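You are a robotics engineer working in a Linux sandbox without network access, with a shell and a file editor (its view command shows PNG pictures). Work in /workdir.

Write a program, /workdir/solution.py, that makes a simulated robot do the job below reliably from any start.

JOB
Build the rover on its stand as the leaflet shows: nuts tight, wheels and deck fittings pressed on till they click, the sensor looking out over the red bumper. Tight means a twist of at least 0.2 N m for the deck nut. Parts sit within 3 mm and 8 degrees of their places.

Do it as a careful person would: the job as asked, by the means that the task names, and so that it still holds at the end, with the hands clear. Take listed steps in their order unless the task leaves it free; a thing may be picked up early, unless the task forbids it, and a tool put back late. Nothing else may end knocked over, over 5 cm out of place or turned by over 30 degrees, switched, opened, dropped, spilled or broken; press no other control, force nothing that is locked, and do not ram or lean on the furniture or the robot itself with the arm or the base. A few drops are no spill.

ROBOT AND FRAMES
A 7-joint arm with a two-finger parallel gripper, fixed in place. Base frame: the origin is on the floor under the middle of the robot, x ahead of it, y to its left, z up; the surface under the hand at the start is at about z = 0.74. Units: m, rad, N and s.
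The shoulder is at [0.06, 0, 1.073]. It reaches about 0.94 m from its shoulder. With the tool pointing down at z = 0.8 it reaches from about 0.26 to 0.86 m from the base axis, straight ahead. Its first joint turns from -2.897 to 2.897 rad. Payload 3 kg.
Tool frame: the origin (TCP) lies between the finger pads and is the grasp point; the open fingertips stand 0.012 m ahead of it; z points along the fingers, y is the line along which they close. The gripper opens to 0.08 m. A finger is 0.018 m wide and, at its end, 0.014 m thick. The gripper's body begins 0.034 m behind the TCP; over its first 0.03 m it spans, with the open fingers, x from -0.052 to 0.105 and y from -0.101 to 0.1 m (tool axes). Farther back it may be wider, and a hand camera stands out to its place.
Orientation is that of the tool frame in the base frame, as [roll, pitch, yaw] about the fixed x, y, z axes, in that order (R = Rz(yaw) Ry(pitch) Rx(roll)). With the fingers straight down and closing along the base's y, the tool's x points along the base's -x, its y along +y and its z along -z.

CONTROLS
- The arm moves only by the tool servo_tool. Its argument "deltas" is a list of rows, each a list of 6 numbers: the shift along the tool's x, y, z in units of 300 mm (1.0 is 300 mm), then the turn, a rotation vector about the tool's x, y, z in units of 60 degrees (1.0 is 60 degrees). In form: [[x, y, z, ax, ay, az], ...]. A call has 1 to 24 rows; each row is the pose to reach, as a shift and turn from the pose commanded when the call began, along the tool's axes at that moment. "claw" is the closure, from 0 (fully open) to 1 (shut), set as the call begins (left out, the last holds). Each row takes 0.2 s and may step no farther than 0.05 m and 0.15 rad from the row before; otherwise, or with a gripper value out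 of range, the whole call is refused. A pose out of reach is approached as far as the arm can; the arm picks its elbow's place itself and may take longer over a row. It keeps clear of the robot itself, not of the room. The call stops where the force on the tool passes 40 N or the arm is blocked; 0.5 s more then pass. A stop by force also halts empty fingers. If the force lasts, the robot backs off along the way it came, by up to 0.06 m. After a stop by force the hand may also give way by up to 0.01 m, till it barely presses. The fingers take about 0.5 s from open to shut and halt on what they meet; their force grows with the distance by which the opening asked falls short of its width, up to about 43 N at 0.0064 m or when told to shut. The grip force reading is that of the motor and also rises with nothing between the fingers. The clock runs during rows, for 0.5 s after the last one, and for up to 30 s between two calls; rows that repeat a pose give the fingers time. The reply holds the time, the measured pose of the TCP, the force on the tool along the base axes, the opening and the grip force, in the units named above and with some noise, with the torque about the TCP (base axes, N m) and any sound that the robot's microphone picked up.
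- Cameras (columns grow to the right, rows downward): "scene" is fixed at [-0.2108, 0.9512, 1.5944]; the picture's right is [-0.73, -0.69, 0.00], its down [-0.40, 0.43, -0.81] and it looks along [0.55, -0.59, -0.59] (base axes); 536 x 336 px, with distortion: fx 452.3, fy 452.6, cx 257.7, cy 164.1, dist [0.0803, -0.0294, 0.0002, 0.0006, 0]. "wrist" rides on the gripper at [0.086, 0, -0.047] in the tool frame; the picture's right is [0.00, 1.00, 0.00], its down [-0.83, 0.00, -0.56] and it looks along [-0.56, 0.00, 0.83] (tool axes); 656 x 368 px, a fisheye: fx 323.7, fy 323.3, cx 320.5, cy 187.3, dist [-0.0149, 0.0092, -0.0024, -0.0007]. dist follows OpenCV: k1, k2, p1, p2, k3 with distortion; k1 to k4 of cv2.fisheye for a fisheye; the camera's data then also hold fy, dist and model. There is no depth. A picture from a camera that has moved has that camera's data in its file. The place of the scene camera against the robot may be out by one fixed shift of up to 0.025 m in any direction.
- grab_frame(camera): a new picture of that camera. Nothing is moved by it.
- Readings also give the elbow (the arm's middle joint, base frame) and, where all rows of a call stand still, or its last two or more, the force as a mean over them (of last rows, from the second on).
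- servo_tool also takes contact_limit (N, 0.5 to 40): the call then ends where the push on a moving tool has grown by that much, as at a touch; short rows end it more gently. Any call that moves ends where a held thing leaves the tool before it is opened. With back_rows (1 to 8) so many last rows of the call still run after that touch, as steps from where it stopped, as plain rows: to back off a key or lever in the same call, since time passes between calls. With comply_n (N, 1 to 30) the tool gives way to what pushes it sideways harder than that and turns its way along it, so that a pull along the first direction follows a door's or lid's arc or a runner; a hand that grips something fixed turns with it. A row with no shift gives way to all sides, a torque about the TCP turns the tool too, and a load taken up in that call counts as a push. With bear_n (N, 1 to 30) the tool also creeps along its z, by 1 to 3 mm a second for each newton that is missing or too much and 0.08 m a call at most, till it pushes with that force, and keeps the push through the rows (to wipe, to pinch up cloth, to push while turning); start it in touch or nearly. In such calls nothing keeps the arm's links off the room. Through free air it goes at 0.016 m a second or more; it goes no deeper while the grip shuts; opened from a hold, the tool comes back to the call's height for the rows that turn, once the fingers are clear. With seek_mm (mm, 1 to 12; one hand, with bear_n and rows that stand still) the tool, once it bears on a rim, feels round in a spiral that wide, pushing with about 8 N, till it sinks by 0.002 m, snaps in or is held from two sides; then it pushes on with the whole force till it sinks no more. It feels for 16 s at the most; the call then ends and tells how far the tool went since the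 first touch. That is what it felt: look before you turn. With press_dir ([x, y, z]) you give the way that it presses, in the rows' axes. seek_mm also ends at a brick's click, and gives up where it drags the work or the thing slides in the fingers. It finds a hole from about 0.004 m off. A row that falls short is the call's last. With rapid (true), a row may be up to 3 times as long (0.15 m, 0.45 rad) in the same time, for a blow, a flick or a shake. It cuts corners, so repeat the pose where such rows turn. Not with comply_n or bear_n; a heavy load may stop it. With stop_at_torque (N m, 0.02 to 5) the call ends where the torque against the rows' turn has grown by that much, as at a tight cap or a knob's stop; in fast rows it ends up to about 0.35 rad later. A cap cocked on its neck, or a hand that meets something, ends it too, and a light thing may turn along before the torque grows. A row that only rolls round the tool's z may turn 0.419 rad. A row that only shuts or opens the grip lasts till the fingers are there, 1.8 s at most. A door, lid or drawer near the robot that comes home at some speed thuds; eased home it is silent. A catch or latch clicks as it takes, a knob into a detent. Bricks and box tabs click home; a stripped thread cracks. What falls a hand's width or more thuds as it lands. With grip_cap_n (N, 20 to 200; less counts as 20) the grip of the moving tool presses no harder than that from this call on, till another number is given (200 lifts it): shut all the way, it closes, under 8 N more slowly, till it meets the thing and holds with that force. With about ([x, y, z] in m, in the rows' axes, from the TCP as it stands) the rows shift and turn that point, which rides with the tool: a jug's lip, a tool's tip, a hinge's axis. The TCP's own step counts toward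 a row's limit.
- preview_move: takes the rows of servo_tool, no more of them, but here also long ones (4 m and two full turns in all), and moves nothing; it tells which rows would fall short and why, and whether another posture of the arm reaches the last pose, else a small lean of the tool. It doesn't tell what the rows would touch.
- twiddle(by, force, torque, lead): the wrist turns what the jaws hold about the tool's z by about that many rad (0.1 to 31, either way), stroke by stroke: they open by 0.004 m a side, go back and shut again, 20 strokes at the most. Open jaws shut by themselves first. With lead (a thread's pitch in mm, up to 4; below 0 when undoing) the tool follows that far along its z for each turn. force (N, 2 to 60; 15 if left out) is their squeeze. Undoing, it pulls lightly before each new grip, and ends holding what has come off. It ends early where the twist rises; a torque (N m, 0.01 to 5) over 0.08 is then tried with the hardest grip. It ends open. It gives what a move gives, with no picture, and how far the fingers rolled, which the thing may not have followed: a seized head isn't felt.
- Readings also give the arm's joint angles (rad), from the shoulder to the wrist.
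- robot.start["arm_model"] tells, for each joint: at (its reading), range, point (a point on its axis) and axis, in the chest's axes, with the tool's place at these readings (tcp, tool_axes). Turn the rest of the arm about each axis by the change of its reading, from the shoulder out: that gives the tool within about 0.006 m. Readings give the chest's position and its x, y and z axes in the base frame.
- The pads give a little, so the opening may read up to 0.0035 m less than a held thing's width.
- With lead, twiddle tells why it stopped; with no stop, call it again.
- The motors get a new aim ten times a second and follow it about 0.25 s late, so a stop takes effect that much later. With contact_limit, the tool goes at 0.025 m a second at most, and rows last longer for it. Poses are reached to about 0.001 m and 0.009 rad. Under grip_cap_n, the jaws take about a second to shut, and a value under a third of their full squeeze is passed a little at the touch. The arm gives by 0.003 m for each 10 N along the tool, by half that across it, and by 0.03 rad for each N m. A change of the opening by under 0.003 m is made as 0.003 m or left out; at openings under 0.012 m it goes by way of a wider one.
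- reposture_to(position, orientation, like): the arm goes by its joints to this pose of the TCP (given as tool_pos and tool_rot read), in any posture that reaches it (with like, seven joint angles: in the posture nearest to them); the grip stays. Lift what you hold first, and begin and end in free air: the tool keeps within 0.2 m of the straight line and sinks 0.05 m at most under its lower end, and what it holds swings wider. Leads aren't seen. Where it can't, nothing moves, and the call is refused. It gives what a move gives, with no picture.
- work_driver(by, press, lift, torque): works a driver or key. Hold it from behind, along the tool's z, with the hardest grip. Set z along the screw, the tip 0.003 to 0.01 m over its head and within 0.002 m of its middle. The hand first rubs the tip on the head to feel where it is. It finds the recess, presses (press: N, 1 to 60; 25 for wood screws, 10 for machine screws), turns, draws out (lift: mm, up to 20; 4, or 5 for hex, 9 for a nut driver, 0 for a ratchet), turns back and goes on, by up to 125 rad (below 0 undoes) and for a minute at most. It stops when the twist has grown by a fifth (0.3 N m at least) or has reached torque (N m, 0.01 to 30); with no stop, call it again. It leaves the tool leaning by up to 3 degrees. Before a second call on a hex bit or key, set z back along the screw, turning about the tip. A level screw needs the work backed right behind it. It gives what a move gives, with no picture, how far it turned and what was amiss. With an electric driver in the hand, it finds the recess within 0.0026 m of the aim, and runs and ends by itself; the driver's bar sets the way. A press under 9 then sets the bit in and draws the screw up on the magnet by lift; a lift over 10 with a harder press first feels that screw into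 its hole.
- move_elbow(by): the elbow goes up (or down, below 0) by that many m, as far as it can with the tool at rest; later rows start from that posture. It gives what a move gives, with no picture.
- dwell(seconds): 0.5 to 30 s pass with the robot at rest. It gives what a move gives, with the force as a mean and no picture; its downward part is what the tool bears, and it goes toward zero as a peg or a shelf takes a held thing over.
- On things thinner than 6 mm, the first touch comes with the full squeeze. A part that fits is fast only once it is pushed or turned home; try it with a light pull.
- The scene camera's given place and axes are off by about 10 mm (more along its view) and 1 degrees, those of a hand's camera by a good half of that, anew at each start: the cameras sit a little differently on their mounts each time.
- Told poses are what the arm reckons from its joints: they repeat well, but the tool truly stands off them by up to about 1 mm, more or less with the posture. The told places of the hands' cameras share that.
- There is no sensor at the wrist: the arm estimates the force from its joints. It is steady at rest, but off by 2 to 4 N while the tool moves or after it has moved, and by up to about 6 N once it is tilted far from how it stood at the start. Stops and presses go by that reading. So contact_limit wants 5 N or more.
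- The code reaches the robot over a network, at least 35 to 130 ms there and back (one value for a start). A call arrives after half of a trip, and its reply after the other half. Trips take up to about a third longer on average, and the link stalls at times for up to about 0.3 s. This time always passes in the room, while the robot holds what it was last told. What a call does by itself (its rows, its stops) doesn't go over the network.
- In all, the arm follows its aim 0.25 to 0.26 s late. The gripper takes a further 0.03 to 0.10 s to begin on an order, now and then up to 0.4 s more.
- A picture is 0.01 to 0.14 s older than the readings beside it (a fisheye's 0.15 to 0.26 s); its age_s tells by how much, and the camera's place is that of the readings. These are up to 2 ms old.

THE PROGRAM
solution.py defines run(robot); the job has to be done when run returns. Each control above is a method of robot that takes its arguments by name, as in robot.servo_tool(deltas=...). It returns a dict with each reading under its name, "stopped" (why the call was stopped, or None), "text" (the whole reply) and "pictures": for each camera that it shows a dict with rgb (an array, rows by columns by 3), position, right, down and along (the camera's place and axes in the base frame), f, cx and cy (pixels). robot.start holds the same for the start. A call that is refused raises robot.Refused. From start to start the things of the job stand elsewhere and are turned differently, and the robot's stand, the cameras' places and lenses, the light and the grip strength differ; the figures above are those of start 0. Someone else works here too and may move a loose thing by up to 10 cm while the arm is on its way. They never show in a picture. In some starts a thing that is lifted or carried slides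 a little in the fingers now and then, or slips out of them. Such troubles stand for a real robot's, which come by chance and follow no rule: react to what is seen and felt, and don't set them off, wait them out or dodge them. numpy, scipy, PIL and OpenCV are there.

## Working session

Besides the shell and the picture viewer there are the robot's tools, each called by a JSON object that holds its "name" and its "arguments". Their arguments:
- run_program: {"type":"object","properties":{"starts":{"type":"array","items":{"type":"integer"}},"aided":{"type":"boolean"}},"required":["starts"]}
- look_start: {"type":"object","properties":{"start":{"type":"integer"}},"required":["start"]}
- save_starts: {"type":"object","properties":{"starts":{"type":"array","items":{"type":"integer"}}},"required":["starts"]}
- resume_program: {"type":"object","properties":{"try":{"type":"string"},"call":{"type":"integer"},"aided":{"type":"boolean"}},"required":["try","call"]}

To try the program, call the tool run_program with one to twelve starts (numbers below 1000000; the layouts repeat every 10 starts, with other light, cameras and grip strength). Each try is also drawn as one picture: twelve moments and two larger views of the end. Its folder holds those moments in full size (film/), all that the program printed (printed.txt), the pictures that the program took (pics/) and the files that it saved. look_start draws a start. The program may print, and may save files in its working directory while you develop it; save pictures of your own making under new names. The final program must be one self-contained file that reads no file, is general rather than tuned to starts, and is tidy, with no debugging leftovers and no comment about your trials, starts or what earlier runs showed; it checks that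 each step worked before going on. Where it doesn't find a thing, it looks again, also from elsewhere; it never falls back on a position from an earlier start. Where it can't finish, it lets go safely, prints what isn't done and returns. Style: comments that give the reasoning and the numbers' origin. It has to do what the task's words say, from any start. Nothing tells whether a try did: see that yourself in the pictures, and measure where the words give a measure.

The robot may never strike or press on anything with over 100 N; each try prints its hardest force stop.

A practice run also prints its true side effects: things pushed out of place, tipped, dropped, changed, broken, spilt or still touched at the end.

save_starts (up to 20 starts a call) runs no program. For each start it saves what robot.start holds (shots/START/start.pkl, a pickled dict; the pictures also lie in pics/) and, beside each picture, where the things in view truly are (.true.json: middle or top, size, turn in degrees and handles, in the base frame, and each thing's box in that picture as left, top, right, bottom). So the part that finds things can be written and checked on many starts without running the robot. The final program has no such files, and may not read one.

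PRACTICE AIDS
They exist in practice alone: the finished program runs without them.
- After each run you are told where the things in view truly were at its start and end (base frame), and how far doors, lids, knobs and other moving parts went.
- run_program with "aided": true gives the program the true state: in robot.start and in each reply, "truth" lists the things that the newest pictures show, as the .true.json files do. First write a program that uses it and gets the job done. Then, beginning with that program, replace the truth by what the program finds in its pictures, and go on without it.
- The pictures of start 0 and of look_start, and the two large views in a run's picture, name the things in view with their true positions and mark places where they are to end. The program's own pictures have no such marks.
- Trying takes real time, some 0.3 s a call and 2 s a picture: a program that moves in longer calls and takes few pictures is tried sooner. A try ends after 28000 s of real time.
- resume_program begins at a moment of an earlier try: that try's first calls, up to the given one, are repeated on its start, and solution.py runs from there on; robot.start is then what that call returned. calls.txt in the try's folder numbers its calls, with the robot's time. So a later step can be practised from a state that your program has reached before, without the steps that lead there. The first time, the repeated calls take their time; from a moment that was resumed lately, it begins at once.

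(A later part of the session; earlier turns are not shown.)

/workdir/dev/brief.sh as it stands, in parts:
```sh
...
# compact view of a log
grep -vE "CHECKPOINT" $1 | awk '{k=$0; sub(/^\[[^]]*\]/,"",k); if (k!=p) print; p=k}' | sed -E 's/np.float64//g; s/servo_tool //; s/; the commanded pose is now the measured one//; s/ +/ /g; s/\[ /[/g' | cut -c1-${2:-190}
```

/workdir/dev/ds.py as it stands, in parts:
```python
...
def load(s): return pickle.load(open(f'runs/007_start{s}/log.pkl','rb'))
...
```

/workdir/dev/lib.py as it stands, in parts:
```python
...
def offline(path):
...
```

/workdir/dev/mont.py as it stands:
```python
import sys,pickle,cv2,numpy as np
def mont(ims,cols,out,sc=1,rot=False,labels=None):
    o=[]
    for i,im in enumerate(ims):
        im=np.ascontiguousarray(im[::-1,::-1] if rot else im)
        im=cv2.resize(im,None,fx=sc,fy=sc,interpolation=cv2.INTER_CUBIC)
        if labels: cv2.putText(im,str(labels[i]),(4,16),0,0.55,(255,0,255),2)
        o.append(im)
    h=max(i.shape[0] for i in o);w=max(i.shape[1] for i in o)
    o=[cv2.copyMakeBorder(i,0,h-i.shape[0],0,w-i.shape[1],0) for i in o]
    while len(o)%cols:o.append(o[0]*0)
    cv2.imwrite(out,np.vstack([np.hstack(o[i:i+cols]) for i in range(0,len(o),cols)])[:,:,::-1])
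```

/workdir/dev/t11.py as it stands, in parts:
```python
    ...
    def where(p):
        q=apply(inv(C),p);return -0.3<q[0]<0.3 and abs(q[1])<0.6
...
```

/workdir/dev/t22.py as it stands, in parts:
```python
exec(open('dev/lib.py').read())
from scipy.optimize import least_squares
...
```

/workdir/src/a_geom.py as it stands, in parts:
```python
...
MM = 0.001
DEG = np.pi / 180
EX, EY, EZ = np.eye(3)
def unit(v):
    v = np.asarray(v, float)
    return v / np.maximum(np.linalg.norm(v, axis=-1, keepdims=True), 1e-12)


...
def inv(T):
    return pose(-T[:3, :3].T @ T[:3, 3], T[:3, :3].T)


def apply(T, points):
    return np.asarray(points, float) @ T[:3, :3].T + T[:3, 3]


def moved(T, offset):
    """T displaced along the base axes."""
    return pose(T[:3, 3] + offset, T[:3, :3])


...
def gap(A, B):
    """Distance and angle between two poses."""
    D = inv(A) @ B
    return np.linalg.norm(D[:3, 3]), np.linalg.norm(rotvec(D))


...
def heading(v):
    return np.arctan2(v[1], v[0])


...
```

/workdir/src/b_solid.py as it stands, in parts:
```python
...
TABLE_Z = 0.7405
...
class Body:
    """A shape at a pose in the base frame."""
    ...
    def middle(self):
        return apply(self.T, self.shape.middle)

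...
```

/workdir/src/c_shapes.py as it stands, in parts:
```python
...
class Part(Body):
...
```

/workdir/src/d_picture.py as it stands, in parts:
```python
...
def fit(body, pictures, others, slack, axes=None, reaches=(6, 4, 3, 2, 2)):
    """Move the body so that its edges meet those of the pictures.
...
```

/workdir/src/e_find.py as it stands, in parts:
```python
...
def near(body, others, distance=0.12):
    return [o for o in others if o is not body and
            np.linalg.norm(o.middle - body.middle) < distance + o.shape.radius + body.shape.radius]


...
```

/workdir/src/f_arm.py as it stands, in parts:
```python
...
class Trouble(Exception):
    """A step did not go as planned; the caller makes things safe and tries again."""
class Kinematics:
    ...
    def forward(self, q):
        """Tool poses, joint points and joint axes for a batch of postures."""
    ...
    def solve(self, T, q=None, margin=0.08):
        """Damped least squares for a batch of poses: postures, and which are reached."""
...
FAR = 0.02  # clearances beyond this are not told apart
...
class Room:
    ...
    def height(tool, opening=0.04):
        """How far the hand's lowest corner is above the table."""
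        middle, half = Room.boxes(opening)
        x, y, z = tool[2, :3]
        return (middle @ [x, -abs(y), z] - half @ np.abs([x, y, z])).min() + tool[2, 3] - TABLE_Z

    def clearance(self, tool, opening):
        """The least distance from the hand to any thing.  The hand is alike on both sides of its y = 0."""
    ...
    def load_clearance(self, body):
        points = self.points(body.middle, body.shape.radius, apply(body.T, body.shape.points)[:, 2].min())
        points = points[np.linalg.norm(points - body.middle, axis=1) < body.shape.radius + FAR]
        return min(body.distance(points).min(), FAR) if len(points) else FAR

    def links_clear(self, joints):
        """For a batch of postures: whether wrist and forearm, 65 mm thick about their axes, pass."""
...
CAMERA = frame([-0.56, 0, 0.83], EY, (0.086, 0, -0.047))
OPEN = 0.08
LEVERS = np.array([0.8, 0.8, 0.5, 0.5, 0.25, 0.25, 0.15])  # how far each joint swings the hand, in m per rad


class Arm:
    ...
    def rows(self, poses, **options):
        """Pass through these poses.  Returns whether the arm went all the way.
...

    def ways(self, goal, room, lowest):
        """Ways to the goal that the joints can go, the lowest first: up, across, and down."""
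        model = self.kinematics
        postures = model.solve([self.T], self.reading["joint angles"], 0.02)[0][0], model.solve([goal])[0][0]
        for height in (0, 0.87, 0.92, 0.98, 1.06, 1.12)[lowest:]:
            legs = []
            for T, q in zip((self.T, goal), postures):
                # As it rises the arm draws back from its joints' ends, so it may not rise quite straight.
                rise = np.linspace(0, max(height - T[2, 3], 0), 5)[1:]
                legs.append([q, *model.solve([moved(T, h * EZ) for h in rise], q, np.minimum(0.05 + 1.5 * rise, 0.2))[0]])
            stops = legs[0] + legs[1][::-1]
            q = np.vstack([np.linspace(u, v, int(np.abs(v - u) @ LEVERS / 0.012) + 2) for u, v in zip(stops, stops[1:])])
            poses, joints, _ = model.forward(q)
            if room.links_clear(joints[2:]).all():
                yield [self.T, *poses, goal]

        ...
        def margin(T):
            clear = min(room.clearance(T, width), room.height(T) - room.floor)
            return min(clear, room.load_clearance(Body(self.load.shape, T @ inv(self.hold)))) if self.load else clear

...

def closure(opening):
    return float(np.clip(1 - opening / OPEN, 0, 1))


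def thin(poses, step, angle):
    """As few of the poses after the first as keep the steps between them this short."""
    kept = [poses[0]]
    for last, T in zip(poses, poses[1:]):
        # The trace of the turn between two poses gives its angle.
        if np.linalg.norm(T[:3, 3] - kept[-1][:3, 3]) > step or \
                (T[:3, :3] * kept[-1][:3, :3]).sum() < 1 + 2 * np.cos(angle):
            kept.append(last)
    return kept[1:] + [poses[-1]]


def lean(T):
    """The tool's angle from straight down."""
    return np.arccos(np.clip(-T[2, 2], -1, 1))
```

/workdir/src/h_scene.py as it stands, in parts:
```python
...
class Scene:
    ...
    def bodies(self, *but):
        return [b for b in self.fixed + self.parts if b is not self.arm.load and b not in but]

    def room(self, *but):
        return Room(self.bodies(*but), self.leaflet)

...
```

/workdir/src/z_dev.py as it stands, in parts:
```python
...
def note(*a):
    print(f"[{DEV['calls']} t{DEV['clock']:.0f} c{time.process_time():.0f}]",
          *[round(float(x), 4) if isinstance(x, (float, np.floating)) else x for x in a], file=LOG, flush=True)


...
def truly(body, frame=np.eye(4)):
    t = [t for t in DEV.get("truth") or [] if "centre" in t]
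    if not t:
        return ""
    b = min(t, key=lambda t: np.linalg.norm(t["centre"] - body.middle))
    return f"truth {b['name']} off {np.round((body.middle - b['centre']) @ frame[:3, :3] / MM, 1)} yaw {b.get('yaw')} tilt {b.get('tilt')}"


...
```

```bash
cd /workdir; python3 - <<'E'
import pickle,glob
fs=sorted(glob.glob('runs/015_start100/p0*.pkl'))
for f in fs:
    n=int(f[-8:-4])
    if 205<=n<=245:
        P=pickle.load(open(f,'rb'))
        print(n,[t for t in P['truth'] if 'nut' in t['name'] or 'chassis' in t['name']])
E
tail -c 1500 runs/015_start100/printed.txt; grep -h "stop_at" runs/0{09,10,11,12,13,14,15}_*/log.txt | sed -E 's/np.float64//g; s/servo_tool //; s/ +/ /g; s/; the commanded pose is now the measured one//' | cut -c1-200
```

```text
208 [{'name': 'deck nut', 'centre': [0.549, -0.097, 0.747], 'size': [0.026, 0.026, 0.014], 'yaw': -8.0, 'tilt': 0, 'foot_top_z': [0.74, 0.754]}, {'name': 'deck nut', 'centre': [0.507, 0.179, 0.827], 'size': [0.026, 0.026, 0.014], 'yaw': -60.0, 'tilt': 0, 'foot_top_z': [0.82, 0.834]}]
210 [{'name': 'deck nut', 'centre': [0.549, -0.097, 0.747], 'size': [0.026, 0.026, 0.014], 'yaw': -8.0, 'tilt': 0, 'foot_top_z': [0.74, 0.754]}, {'name': 'deck nut', 'centre': [0.507, 0.179, 0.827], 'size': [0.026, 0.026, 0.014], 'yaw': -60.0, 'tilt': 0, 'foot_top_z': [0.82, 0.834]}]
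212 [{'name': 'deck nut', 'centre': [0.549, -0.097, 0.747], 'size': [0.026, 0.026, 0.014], 'yaw': -8.0, 'tilt': 0, 'foot_top_z': [0.74, 0.754]}, {'name': 'deck nut', 'centre': [0.507, 0.179, 0.827], 'size': [0.026, 0.026, 0.014], 'yaw': -60.0, 'tilt': 0, 'foot_top_z': [0.82, 0.834]}]
214 [{'name': 'deck nut', 'centre': [0.549, -0.097, 0.747], 'size': [0.026, 0.026, 0.014], 'yaw': -8.0, 'tilt': 0, 'foot_top_z': [0.74, 0.754]}, {'name': 'deck nut', 'centre': [0.507, 0.179, 0.827], 'size': [0.026, 0.026, 0.014], 'yaw': -60.0, 'tilt': 0, 'foot_top_z': [0.82, 0.834]}]
216 [{'name': 'deck nut', 'centre': [0.549, -0.097, 0.747], 'size': [0.026, 0.026, 0.014], 'yaw': -8.0, 'tilt': 0, 'foot_top_z': [0.74, 0.754]}, {'name': 'deck nut', 'centre': [0.507, 0.179, 0.827], 'size': [0.026, 0.026, 0.014], 'yaw': -60.0, 'tilt': 0, 'foot_top_z': [0.82, 0.834]}]
219 [{'name': 'deck nut', 'centre': [0.549, -0.097, 0.747], 'size': [0.026, 0.026, 0.014], 'yaw': -8.0, 'tilt': 0, 'foot_top_z': [0.74, 0.754]}]
224 [{'name': 'deck nut', 'centre': [0.403, 0.18, 0.867], 'size': [0.026, 0.026, 0.014], 'yaw': -48.0, 'tilt': 1, 'foot_top_z': [0.86, 0.874]}, {'name': 'deck nut', 'centre': [0.507, 0.179, 0.827], 'size': [0.026, 0.026, 0.014], 'yaw': -60.0, 'tilt': 0, 'foot_top_z': [0.82, 0.834]}]
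240 [{'name': 'deck nut', 'centre': [0.403, 0.181, 0.827], 'size': [0.026, 0.026, 0.014], 'yaw': -74.0, 'tilt': 0, 'foot_top_z': [0.82, 0.834]}, {'name': 'deck nut', 'centre': [0.507, 0.179, 0.827], 'size': [0.026, 0.026, 0.014], 'yaw': -60.0, 'tilt': 0, 'foot_top_z': [0.82, 0.834]}]
242 [{'name': 'deck nut', 'centre': [0.403, 0.181, 0.827], 'size': [0.026, 0.026, 0.014], 'yaw': -74.0, 'tilt': 0, 'foot_top_z': [0.82, 0.834]}, {'name': 'deck nut', 'centre': [0.507, 0.179, 0.827], 'size': [0.026, 0.026, 0.014], 'yaw': -60.0, 'tilt': 0, 'foot_top_z': [0.82, 0.834]}]
245 [{'name': 'deck nut', 'centre': [0.403, 0.181, 0.827], 'size': [0.026, 0.026, 0.014], 'yaw': -74.0, 'tilt': 0, 'foot_top_z': [0.82, 0.834]}]
Trying again, because the arm was stopped on its way.
Trying again, because a beacon is nowhere to be seen.
Trying again, because a beacon is nowhere to be seen.
Trying again, because a beacon is nowhere to be seen.
Trying again, because a beacon is nowhere to be seen.
Trying again, because a beacon is nowhere to be seen.
Trying again, because a beacon is nowhere to be seen.
Trying again, because a beacon is nowhere to be seen.
lution.py", line 1836, in build
    self.advance(step[0].kind)
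    ~~~~~~~~~~~~^^^^^^^^^^^^^^
  File "solution.py", line 1808, in advance
    raise Trouble(f"there is no way to take a {kind.name}" if own else f"a {kind.name} is nowhere to be seen")
<run_path>.Trouble: a beacon is nowhere to be seen

During handling of the above exception, another exception occurred:

Traceback (most recent call last):
  File "solution.py", line 1960, in run
    job.build()
    ~~~~~~~~~^^
  File "solution.py", line 1842, in build
    assert DEV["troubles"] < 8  #D
           ^^^^^^^^^^^^^^^^^^^
AssertionError

[318 t513 c2] deltas=6 stop_at_torque=0.25 F [-1.0, -1.7, 1.5] M [0.08, -0.28, 0.07] w 0.0249 []
[322 t520 c2] deltas=11 stop_at_torque=0.25 F [0.7, -2.0, 1.2] M [0.22, -0.07, 0.08] w 0.0246 ['stopped in row 5: the torque grew by the amount asked']
[327 t528 c2] deltas=20 stop_at_torque=0.3 F [-1.9, -1.2, 1.6] M [0.09, -0.29, 0.0] w 0.0244 []
[333 t538 c2] deltas=20 stop_at_torque=0.3 F [-0.1, -1.0, 1.2] M [-0.06, -0.18, 0.18] w 0.0249 []
[339 t547 c2] deltas=20 stop_at_torque=0.45 F [1.3, -1.6, 1.4] M [-0.1, -0.15, 0.13] w 0.0249 []
[345 t556 c2] deltas=20 stop_at_torque=0.6 F [-0.4, -2.1, 0.4] M [0.12, -0.15, 0.14] w 0.0244 []
[366 t587 c4] deltas=6 stop_at_torque=0.25 F [-1.1, -2.5, 3.0] M [0.26, -0.11, 0.13] w 0.0252 ['stopped in row 3: the torque grew by the amount asked']
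[371 t595 c4] deltas=20 stop_at_torque=0.3 F [-0.6, -2.9, 1.2] M [0.25, -0.33, 0.18] w 0.0249 []
[377 t604 c4] deltas=20 stop_at_torque=0.3 F [5.2, -3.4, 2.2] M [0.18, -0.16, 0.14] w 0.0244 []
[383 t614 c5] deltas=20 stop_at_torque=0.45 F [4.4, -1.7, 2.7] M [-0.03, -0.12, 0.02] w 0.0244 []
[389 t624 c5] deltas=20 stop_at_torque=0.6 F [0.8, -2.8, 0.7] M [0.18, -0.19, 0.11] w 0.0249 []
[395 t632 c5] deltas=20 stop_at_torque=0.8 F [1.8, -5.7, 5.7] M [0.05, -0.22, 0.1] w 0.0249 []
[401 t642 c5] deltas=20 stop_at_torque=1.0 F [3.2, 1.7, 2.3] M [-0.09, -0.15, 0.1] w 0.0244 []
[407 t651 c5] deltas=20 stop_at_torque=1.3 F [0.1, -2.3, 1.4] M [0.14, -0.07, 0.04] w 0.0249 []
[355 t586 c4] deltas=20 stop_at_torque=0.4 F [-0.2, -1.0, 2.8] M [-0.05, -0.16, 0.19] w 0.0244 []
[364 t599 c4] deltas=20 stop_at_torque=0.4 F [1.1, -1.8, 1.9] M [0.2, -0.2, 0.25] w 0.0249 ['stopped in row 3: the torque grew by the amount asked']
[204 t584 c43] deltas=20 stop_at_torque=0.22 F [0.6, 0.4, -3.2] M [-0.07, 0.25, -0.07] w 0.0247 ['stopped in row 20: the torque grew by the amount asked']
[236 t858 c46] deltas=20 stop_at_torque=0.22 F [-1.0, -0.1, -2.7] M [-0.19, 0.06, 0.03] w 0.0252 ['stopped in row 3: the torque grew by the amount asked']
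[242 t661 c60] deltas=20 stop_at_torque=0.22 F [-2.6, 0.1, 0.9] M [-0.19, -0.2, -0.24] w 0.0246 ['stopped in row 3: the torque grew by the amount asked']
[282 t880 c68] deltas=20 stop_at_torque=0.22 F [-0.8, -1.4, 0.3] M [0.17, -0.03, -0.01] w 0.0246 ['stopped in row 2: the torque grew by the amount asked']
[233 t719 c66] deltas=20 stop_at_torque=0.22 F [-1.0, -1.2, 1.3] M [-0.01, -0.14, 0.09] w 0.0248 ['stopped in row 6: the torque grew by the amount asked']
[265 t1019 c69] deltas=20 stop_at_torque=0.22 F [0.5, -0.2, -0.6] M [-0.1, -0.03, 0.01] w 0.0251 ['stopped in row 3: the torque grew by the amount asked']
[203 t577 c56] deltas=20 stop_at_torque=0.22 F [-1.5, 0.8, -1.2] M [-0.15, -0.26, -0.17] w 0.0247 ['stopped in row 3: the torque grew by the amount asked']
[244 t806 c67] deltas=20 stop_at_torque=0.22 F [-2.2, 1.7, -0.3] M [-0.1, -0.39, -0.09] w 0.0247 ['stopped in row 3: the torque grew by the amount asked']
[292 t798 c89] deltas=20 stop_at_torque=0.22 F [1.3, 0.1, -0.2] M [0.1, 0.24, -0.02] w 0.0248 ['stopped in row 3: the torque grew by the amount asked']
[317 t1014 c91] deltas=20 stop_at_torque=0.22 F [0.3, 0.0, 0.7] M [0.16, 0.2, 0.12] w 0.0252 ['stopped in row 3: the torque grew by the amount asked']grep: runs/009_*/log.txt: No such file or directory
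```

```bash
cd /workdir; python3 - <<'E'
import re
p='src/f_arm.py'; s=open(p).read()
a=s.index('    def ways(self, goal, room, lowest):'); b=s.index('def closure(opening):')
new='''    def margin(self, T, room, width):
        """How far the hand at T, and what it holds, keep off things and off the table."""
        clear = min(room.clearance(T, width), room.height(T) - room.floor)
        return min(clear, room.load_clearance(Body(self.load.shape, T @ inv(self.hold)))) if self.load else clear

    def passes(self, T, room, width):
        """Whether the hand may go across at T, even if a loose thing has been moved.

        The empty hand passes over the tallest of them (a wheel, 61 mm).  A load goes just
        over the flat ones (24 mm), so that it has not far to fall if it slips out."""
        lowest = room.height(T)
        if self.load:
            lowest = min(lowest, apply(T @ inv(self.hold), self.load.shape.points)[:, 2].min() - TABLE_Z)
        return lowest > (CARRY if self.load else 0.07) and self.margin(T, room, width) > 0.65 * FAR

    def across(self, ends, room, width, least):
        """Postures from above one end to above the other, with the TCP no lower than `least` nor higher than need be."""
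        model = self.kinematics
        n = int(np.abs(ends[1] - ends[0]) @ LEVERS / 0.015) + 2
        seeds, index = np.linspace(*ends, n), np.arange(n)
        poses = model.forward(seeds)[0]
        a, b = poses[[0, -1], :3, 3]
        heights = np.maximum(np.linspace(a[2], b[2], n), least)
        if self.load and not least:  # the hand turns about its load, which stays over the table
            reach, angle = np.linspace(np.hypot(*a[:2]), np.hypot(*b[:2]), n), np.linspace(heading(a), heading(b), n)
            poses[:, 0, 3], poses[:, 1, 3] = reach * np.cos(angle), reach * np.sin(angle)
            heights[1:-1] = min(a[2], b[2])
        base = np.where(index < n / 2, a[2], b[2])
        postures, blocked = seeds.copy(), np.ones(n, bool)
        for attempt in range(16):
            poses[:, 2, 3], before = (heights - 0.012 * np.abs(index - index[:, None])).max(1), poses[:, 2, 3].copy()
            new = np.flatnonzero(blocked | (poses[:, 2, 3] != before))
            # Away from the ends the arm draws back from its joints' limits, so it may not follow exactly.
            spare = 0.05 + 0.02 * np.minimum(index, index[::-1]) + 1.5 * np.maximum(poses[:, 2, 3] - base, 0)
            postures[new] = model.solve(poses[new], seeds[new], np.minimum(spare[new], 0.2))[0]
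            reached, joints, _ = model.forward(postures[new])
            blocked[new] = [not (clear and self.passes(T, room, width)) for T, clear in zip(reached, room.links_clear(joints))]
            if not blocked.any():
                return postures
            heights = poses[:, 2, 3] + blocked * (0.008 + 0.003 * attempt)
        return None

    def way(self, goal, room, width, least):
        """Poses that lead up, across and down to the goal; None if there is no room."""
        model = self.kinematics
        ends = model.solve([self.T], self.reading["joint angles"], 0.02)[0][0], model.solve([goal])[0][0]
        stops = self.across(ends, room, width, least)
        if stops is None:
            return None
        legs = []
        for T, q, top in zip((self.T, goal), ends, model.forward(stops[[0, -1]])[0]):
            rise = np.linspace(0, max(top[2, 3] - T[2, 3], 0), 5)[1:-1]
            legs.append([q, *model.solve([moved(T, h * EZ) for h in rise], q, np.minimum(0.05 + 1.5 * rise, 0.2))[0]])
        stops = [*legs[0], *stops, *legs[1][::-1]]
        q = np.vstack([np.linspace(u, v, int(np.abs(v - u) @ LEVERS / 0.012) + 2)[1:] for u, v in zip(stops, stops[1:])])
        poses = model.forward(q)[0]
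        # Going up and down, the way may be nearly as narrow as it is at its ends.
        narrow = 0.6 * min(self.margin(T, room, width) for T in (self.T, goal)) - MM
        return [self.T, *poses, goal] if all(self.margin(T, room, width) > narrow for T in poses) else None

    def travel(self, goal, room, opening=None):
        """Go to the goal, within a few mm, at 0.2 m/s or with a load at half that."""
        options = {} if opening is None else {"claw": closure(opening)}
        for least in (0, 0.92, 0.98, 1.08):  # the arm places its elbow itself, so it may fall short where the model would not
            way = self.way(goal, room, max(self.opening, opening or 0), least)
            if way:
                self.rows(thin(way, 0.022 if self.load else 0.04, 0.135), **options)
                if self.reading["stopped"]:
                    raise Trouble("the part slipped out" if "left the tool" in self.reading["text"] else
                                  "the arm was stopped on its way")
                distance, angle = gap(self.T, goal)
                if distance < 0.008 and angle < 0.05:
                    return
            note("travel: no way" if not way else "travel: fell short", least)  #D
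        raise Trouble("the arm finds no way to get there")


'''
s=s[:a]+new+s[b:]
s=s.replace('''OPEN = 0.08
''','''OPEN = 0.08
CARRY = 0.028  # how far above the table a part is carried
''')
open(p,'w').write(s)
E
grep -n "left the tool" -r runs/015_start109/log.txt | head -2; sed -n 1,60p dev/ds.py | head -40
```

```text
49:[73 t157 c36]     servo_tool deltas=8 F [-2.4, 0.6, -0.2] M [-0.06, -0.13, 0.02] w 0.0 ['heard: thud', 'stopped in row 3: the held thing left the tool; the commanded pose is now the measured one']
119:[166 t330 c49]     servo_tool deltas=11 F [-1.6, 0.7, -1.4] M [-0.08, 0.01, 0.02] w 0.0 ['stopped in row 8: the held thing left the tool; the commanded pose is now the measured one']
import pickle,json,numpy as np
STARTS=[0,1,12,23,4,5,6,7,38,29]
def load(s): return pickle.load(open(f'runs/007_start{s}/log.pkl','rb'))
TRUTH={int(k):v for k,v in json.load(open('dev/truth.json')).items()}
```

```bash
cd /workdir; python3 - <<'E'
p='src/f_arm.py'; s=open(p).read()
a=s.index('def thin('); b=s.index('def lean(')
s=s[:a]+'''def thin(poses, step, angle):
    """As few of the poses after the first as keep the steps between them this short, and cut no corner."""
    kept = [poses[0]]
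    for last, T in zip(poses, poses[1:]):
        chord, before = T[:3, 3] - kept[-1][:3, 3], last[:3, 3] - kept[-1][:3, 3]
        if np.linalg.norm(chord) > step or gap(T, kept[-1])[1] > angle or \\
                np.linalg.norm(np.cross(before, unit(chord))) > 4 * MM:
            kept.append(last)
    return kept[1:] + [poses[-1]]


'''+s[b:]
open(p,'w').write(s)
E
cat > dev/t23.py <<'E'
exec(open('dev/lib.py').read())
SL=np.array([1.2*MM,0.8*MM,1.0*MM,0.3*DEG,2*DEG,0.3*DEG])
for f in sorted(glob.glob('runs/015_start%s/p0*.pkl'%sys.argv[1])):
    S=pickle.load(open(f,'rb'))['state']
    if S['load'] is None: continue
    job=offline(f);arm=job.arm;sc=job.scene
    if np.linalg.norm(arm.load.middle[:2]-sc.chassis.middle[:2])>0.125 or arm.load.middle[2]<0.8: continue
    others=near(arm.load,sc.bodies());R=[]
    t=time.process_time()
    for d in (0,3,5,7,9):
        p=Part(arm.load.kind,moved(arm.load.T,-d*MM*EZ))
        sh,w=fit(p,[job.pic],others,SL,arm.T,(4,3,2,2))
        R.append((sh,(arm.load.middle[2]-p.middle[2])/MM,w))
    tr=truly(arm.load)
    tr=tr[tr.index('['):tr.index(']')+1] if arm.load.kind.name.split()[0] in tr else '-'
    print(f[14:17],f[-8:-4],f'{arm.load.kind.name:12}',' '.join(f'{a:.2f}@{b:4.1f}' for a,b,w in R),f'w{R[0][2]:.0f}',tr)
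E
export OMP_NUM_THREADS=1; (python3 dev/t23.py '10[035]' > /tmp/a.txt &  python3 dev/t23.py '10[79]' > /tmp/b.txt; wait); cat /tmp/a.txt /tmp/b.txt
```

```text
100 0056 power pack   0.86@-1.3 0.12@ 3.1 0.07@ 4.7 0.08@ 6.7 0.15@ 8.8 w139 [-0.5  0.5  0.4]
100 0070 motor        0.12@-0.1 0.13@ 3.1 0.09@ 4.6 0.10@ 6.9 0.09@ 8.8 w78 [ 0.8  0.5 -0.2]
100 0086 motor        0.49@-0.3 0.20@ 2.8 0.22@ 4.9 0.21@ 6.7 0.15@ 8.6 w154 [0.5 1.6 0.5]
100 0100 motor        0.59@ 0.2 0.26@ 2.5 0.08@ 5.0 0.10@ 6.9 0.12@ 8.9 w71 [1.2 0.1 0.6]
100 0127 motor        0.73@ 0.9 0.56@ 1.8 0.22@ 4.6 0.14@ 7.1 0.15@ 8.8 w73 [0.4 0.2 1.9]
100 0140 spacer       0.14@ 0.0 0.11@ 3.1 0.16@ 4.6 0.17@ 7.1 0.15@ 8.8 w41 [0.9 0.1 0. ]
100 0166 spacer       0.43@-0.4 0.26@ 2.5 0.22@ 4.9 0.29@ 7.2 0.20@ 9.0 w38 [0.1 1.1 0.6]
100 0179 deck         0.90@ 2.9 0.92@ 2.9 0.92@ 2.9 0.19@ 6.8 0.07@ 8.8 w124 [-0.9  0.1  4.4]
100 0192 nut          0.61@-0.8 0.04@ 3.3 0.03@ 4.7 0.05@ 7.3 0.09@ 9.0 w75 [-0.3  1.1  0.2]
100 0224 nut          0.55@-0.2 0.02@ 2.9 0.03@ 5.2 0.03@ 7.2 0.08@ 9.2 w73 [-0.4  1.2  0.8]
100 0250 wheel        0.71@ 0.6 0.15@ 3.5 0.14@ 5.2 0.14@ 6.9 0.11@ 8.9 w150 [0.2 0.9 1.2]
100 0264 wheel        0.53@ 0.9 0.66@ 4.8 0.70@ 5.3 0.11@ 7.1 0.11@ 9.0 w157 [0.  1.5 4.9]
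100 0282 wheel        0.86@ 0.3 0.51@ 1.3 0.09@ 4.7 0.07@ 7.5 0.06@ 9.4 w150 [-0.9  1.5  1.1]
100 0296 wheel        0.84@ 0.4 0.08@ 2.9 0.08@ 5.3 0.08@ 6.9 0.09@ 9.1 w150 [ 0.1 -0.4  0.3]
100 0323 control unit 0.84@-1.3 0.16@ 3.0 0.08@ 4.8 0.18@ 7.0 0.19@ 8.7 w109 [-1.   0.8 -0. ]
100 0434 beacon       0.95@-0.3 0.00@ 3.0 0.02@ 5.0 0.02@ 7.1 0.01@ 9.0 w41 [-0.8  0.1  0.4]
103 0060 power pack   0.83@-0.1 0.46@ 0.5 0.18@ 5.0 0.03@ 6.7 0.23@ 9.1 w160 [-0.3 -0.1  1.4]
103 0074 motor        0.53@ 1.0 0.23@ 3.2 0.25@ 4.5 0.16@ 7.4 0.20@ 9.5 w158 [0.2 0.2 0.9]
103 0087 motor        0.42@ 0.2 0.16@ 2.9 0.15@ 5.1 0.14@ 6.7 0.12@ 8.8 w50 [0.5 0.6 0.5]
103 0102 motor        0.59@ 0.4 0.27@ 3.1 0.21@ 5.0 0.18@ 6.8 0.15@ 9.2 w77 [-0.8 -0.5  0.6]
103 0132 motor        0.11@-0.2 0.33@ 3.1 0.44@ 6.2 0.51@ 7.4 0.48@ 8.1 w58 [0.2 0.1 7.5]
103 0161 motor        0.50@-0.2 0.25@ 2.6 0.19@ 4.9 0.09@ 7.0 0.06@ 9.1 w51 [0.2 0.4 0.4]
103 0175 spacer       0.14@-0.4 0.07@ 2.8 0.16@ 4.7 0.21@ 7.2 0.09@ 8.9 w40 [-0.2 -0.4  0.2]
103 0203 spacer       0.62@-0.2 0.21@ 2.6 0.16@ 5.3 0.16@ 7.1 0.30@ 8.6 w41 [0.6 0.7 0.5]
103 0216 deck         0.91@-0.1 0.90@-0.0 0.14@ 5.3 0.10@ 6.9 0.05@ 8.5 w127 [-0.1  0.3  0.5]
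103 0229 nut          0.65@-0.8 0.03@ 3.1 0.02@ 4.9 0.05@ 7.1 0.07@ 8.9 w72 [-0.6  0.4 -0.8]
103 0269 nut          0.72@-0.7 0.03@ 3.1 0.01@ 4.8 0.06@ 7.6 0.06@ 8.8 w74 [-0.6  0.   0.2]
103 0296 wheel        0.72@ 0.9 0.45@ 1.5 0.04@ 5.1 0.03@ 7.2 0.04@ 9.3 w157 [ 0.1 -0.7  0.4]
103 0309 wheel        0.72@ 1.5 0.72@ 1.7 0.07@ 5.0 0.04@ 6.9 0.03@ 9.3 w159 [-0.3 -0.3  0.9]
103 0322 wheel        0.86@ 1.7 0.85@ 1.8 0.14@ 3.9 0.04@ 6.9 0.04@ 8.9 w155 [-0.4  0.   1. ]
103 0348 wheel        0.63@ 0.8 0.74@ 1.2 0.38@ 4.0 0.04@ 7.0 0.04@ 8.8 w156 [ 0.8 -0.6  0.5]
103 0363 control unit 0.84@ 0.2 0.14@ 3.2 0.19@ 5.3 0.16@ 6.3 0.18@ 9.4 w122 -
103 0410 beacon       0.96@-0.2 0.00@ 3.0 0.10@ 5.1 0.12@ 7.3 0.12@ 8.8 w30 [-0.5 -0.3  0.4]
103 0451 beacon       0.98@ 0.4 0.06@ 2.5 0.00@ 5.0 0.00@ 7.0 0.00@ 9.0 w40 [-1.   1.   0.6]
103 0508 sensor       0.57@ 0.2 0.02@ 2.9 0.34@ 5.9 0.39@ 7.3 0.07@ 9.0 w66 -
105 0079 power pack   0.84@ 0.1 0.80@ 0.8 0.12@ 5.0 0.07@ 6.6 0.27@ 8.8 w92 [0.1 0.2 1.9]
105 0095 motor        0.41@ 0.3 0.23@ 3.4 0.18@ 4.5 0.14@ 7.1 0.15@ 9.2 w144 [0.2 0.7 1.1]
105 0110 motor        0.42@ 0.4 0.23@ 3.1 0.30@ 5.0 0.21@ 7.3 0.16@ 9.2 w117 [0.  0.3 0.1]
105 0124 motor        0.54@ 0.3 0.33@ 2.7 0.18@ 5.1 0.13@ 7.1 0.09@ 8.8 w44 [-1.  -0.4  0.2]
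105 0140 motor        0.41@ 0.3 0.18@ 2.6 0.11@ 4.9 0.10@ 6.8 0.09@ 9.1 w51 [-1.4 -1.9  0.7]
105 0169 spacer       0.23@ 0.0 0.12@ 3.0 0.17@ 5.1 0.22@ 6.7 0.09@ 9.1 w23 [0.4 0.7 0.4]
105 0195 spacer       0.49@-0.4 0.17@ 2.6 0.17@ 5.1 0.24@ 6.7 0.19@ 9.2 w19 [-0.   0.4  0.8]
105 0208 deck         0.93@-0.2 0.09@ 2.7 0.03@ 5.0 0.02@ 6.9 0.03@ 9.2 w107 [0.4 0.1 0.9]
105 0221 nut          0.63@ 0.0 0.02@ 3.0 0.02@ 4.9 0.07@ 7.3 0.10@ 9.0 w58 [-0.1  0.9  0.8]
105 0253 nut          0.64@-0.4 0.03@ 3.3 0.03@ 5.0 0.07@ 7.1 0.08@ 8.7 w61 [-0.5  0.6  0.7]
105 0279 wheel        0.71@ 1.0 0.72@ 1.1 0.07@ 4.9 0.04@ 6.9 0.04@ 8.6 w137 [ 0.5 -0.2 -0. ]
105 0292 wheel        0.66@ 0.5 0.72@ 2.5 0.10@ 5.2 0.07@ 6.9 0.04@ 8.7 w137 [0.4 0.1 2.2]
105 0305 wheel        0.86@ 0.8 0.86@ 0.9 0.03@ 5.0 0.02@ 7.2 0.02@ 8.7 w116 [0.5 0.1 0.1]
105 0331 wheel        0.86@ 0.4 0.30@ 1.5 0.04@ 4.8 0.02@ 7.3 0.03@ 9.1 w116 [ 0.6 -0.3  0. ]
105 0345 control unit 0.86@-0.8 0.20@ 3.3 0.19@ 4.3 0.06@ 7.0 0.05@ 8.9 w93 [1.  0.7 0.1]
105 0379 beacon       0.99@ 0.1 0.00@ 3.0 0.00@ 5.0 0.00@ 7.0 0.04@ 9.6 w35 [ 0.2  0.3 -0.2]
105 0406 beacon       0.92@ 0.1 0.04@ 3.1 0.03@ 4.8 0.00@ 7.1 0.02@ 9.0 w42 [-0.8  0.7  0.4]
105 0435 sensor       0.52@-0.3 0.06@ 3.0 0.33@ 5.6 0.33@ 6.8 0.06@ 8.8 w23 -
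107 0066 power pack   0.86@-1.8 0.18@ 3.3 0.03@ 4.9 0.20@ 7.0 0.17@ 8.8 w130 [1.9 0.8 0.4]
107 0080 motor        0.56@ 0.4 0.21@ 3.1 0.21@ 4.6 0.14@ 6.9 0.15@ 9.3 w159 [0.9 1.4 1.4]
107 0093 motor        0.73@-1.4 0.24@ 2.9 0.19@ 4.9 0.17@ 6.8 0.13@ 8.9 w75 [1.3 0.4 0.7]
107 0106 motor        0.46@ 0.3 0.30@ 2.9 0.24@ 4.8 0.16@ 7.0 0.08@ 9.1 w52 [1.2 1.1 1.3]
107 0133 motor        0.38@-0.2 0.23@ 3.0 0.11@ 4.9 0.07@ 7.0 0.05@ 9.0 w51 [-0.4 -1.   0.6]
107 0148 spacer       0.16@-0.5 0.08@ 3.2 0.16@ 4.6 0.20@ 7.0 0.10@ 9.1 w42 [2.8 1.  0.3]
107 0161 spacer       0.16@ 0.3 0.20@ 3.2 0.19@ 5.2 0.22@ 6.4 0.21@ 9.2 w38 [ 2.   1.9 -0.3]
107 0175 deck         0.75@-0.2 0.17@ 1.9 0.16@ 4.8 0.06@ 7.4 0.06@ 8.7 w275 [0.3 1.1 2. ]
107 0190 nut          0.01@-0.0 0.01@ 3.0 0.06@ 5.5 0.07@ 6.4 0.01@ 9.0 w75 [ 0.7 -0.3  0.3]
107 0231 nut          0.62@-1.2 0.03@ 3.0 0.00@ 5.1 0.07@ 7.1 0.00@ 9.0 w71 [-0.   1.4 -0.4]
107 0258 wheel        0.84@-0.4 0.07@ 2.8 0.04@ 4.8 0.04@ 6.9 0.03@ 9.1 w152 [-0.8  0.7  0.5]
107 0271 wheel        0.84@-0.0 0.72@ 0.5 0.05@ 4.8 0.04@ 6.6 0.04@ 9.3 w153 [-0.8  0.6  1.3]
107 0284 wheel        0.76@-0.8 0.06@ 2.9 0.05@ 5.0 0.03@ 6.9 0.03@ 8.8 w57 [-0.6  1.4  0.4]
107 0317 wheel        0.92@-0.1 0.91@ 0.0 0.04@ 5.2 0.03@ 7.0 0.01@ 9.0 w145 [-0.3  0.7  1. ]
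107 0343 control unit 0.10@-0.4 0.18@ 2.5 0.07@ 5.1 0.17@ 7.0 0.16@10.0 w128 -
107 0401 beacon       0.97@-0.6 0.00@ 3.0 0.00@ 5.0 0.00@ 7.0 0.00@ 9.0 w27 [0.5 0.5 0. ]
107 0443 beacon       0.91@-0.8 0.00@ 3.0 0.00@ 5.0 0.00@ 7.0 0.00@ 9.0 w40 [-0.9  1.1 -0.1]
107 0481 sensor       0.35@-0.6 0.01@ 3.0 0.14@ 5.1 0.26@ 6.3 0.19@ 8.2 w66 -
109 0046 power pack   0.19@-0.0 0.51@ 3.4 0.80@ 3.7 0.23@ 7.0 0.18@ 9.3 w99 [-0.3  0.9  5.6]
109 0061 motor        0.73@-0.3 0.33@ 2.4 0.26@ 4.6 0.15@ 7.4 0.17@ 8.5 w44 [-0.6 -0.8  1.2]
109 0099 motor        0.48@ 0.6 0.05@ 3.0 0.12@ 5.3 0.13@ 6.7 0.11@ 8.8 w41 [ 1.4  0.  -1.5]
109 0126 motor        0.78@-0.4 0.28@ 2.6 0.23@ 4.8 0.17@ 6.8 0.13@ 8.8 w47 [0.7 1.2 1.2]
109 0154 motor        0.45@ 0.0 0.21@ 2.8 0.19@ 4.8 0.17@ 6.7 0.20@ 9.3 w46 [ 0.4 -0.1  0.1]
109 0201 spacer       0.31@ 0.3 0.09@ 2.9 0.20@ 5.2 0.21@ 6.4 0.05@ 9.1 w15 [1.2 0.7 0.1]
109 0245 spacer       0.28@ 0.0 0.21@ 3.1 0.28@ 5.0 0.20@ 7.1 0.15@ 9.2 w11 [-0.2  0.2  0. ]
109 0258 deck         0.81@-0.4 0.07@ 3.2 0.05@ 4.8 0.08@ 6.6 0.05@ 8.8 w140 [-0.  -0.2  1. ]
109 0280 nut          0.55@-0.6 0.01@ 3.0 0.01@ 4.8 0.07@ 7.1 0.07@ 8.5 w52 [-0.5  0.1  1. ]
109 0306 nut          0.51@-0.2 0.01@ 2.9 0.01@ 5.0 0.07@ 7.2 0.06@ 8.8 w52 [0.7 1.  1. ]
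109 0332 wheel        0.83@ 0.1 0.81@ 0.3 0.08@ 5.0 0.05@ 6.9 0.03@ 8.8 w95 [-0.5  0.2  0.1]
109 0345 wheel        0.10@ 0.4 0.73@ 4.9 0.75@ 5.2 0.76@ 5.3 0.09@ 9.2 w137 [0.1 0.6 4.9]
109 0360 wheel        0.73@ 0.5 0.76@ 0.7 0.08@ 4.7 0.03@ 7.1 0.03@ 9.0 w103 [-0.4  0.4  0.9]
109 0394 wheel        0.84@-0.3 0.77@ 0.1 0.10@ 5.0 0.08@ 6.9 0.07@ 8.8 w111 [ 1.1 -1.4 -0.1]
109 0421 control unit 0.82@-1.1 0.16@ 3.2 0.03@ 5.0 0.03@ 7.0 0.04@ 8.9 w84 -
109 0465 beacon       0.98@ 0.1 0.00@ 3.0 0.00@ 5.0 0.00@ 7.0 0.00@ 9.0 w28 [0.1 0.1 0.7]
109 0523 beacon       0.98@ 0.1 0.00@ 3.0 0.00@ 5.0 0.00@ 7.0 0.09@ 9.7 w38 [ 0.2 -0.3  0.5]
109 0597 sensor       0.12@ 0.1 0.08@ 3.0 0.17@ 4.4 0.05@ 6.7 0.00@ 9.0 w37 -
```

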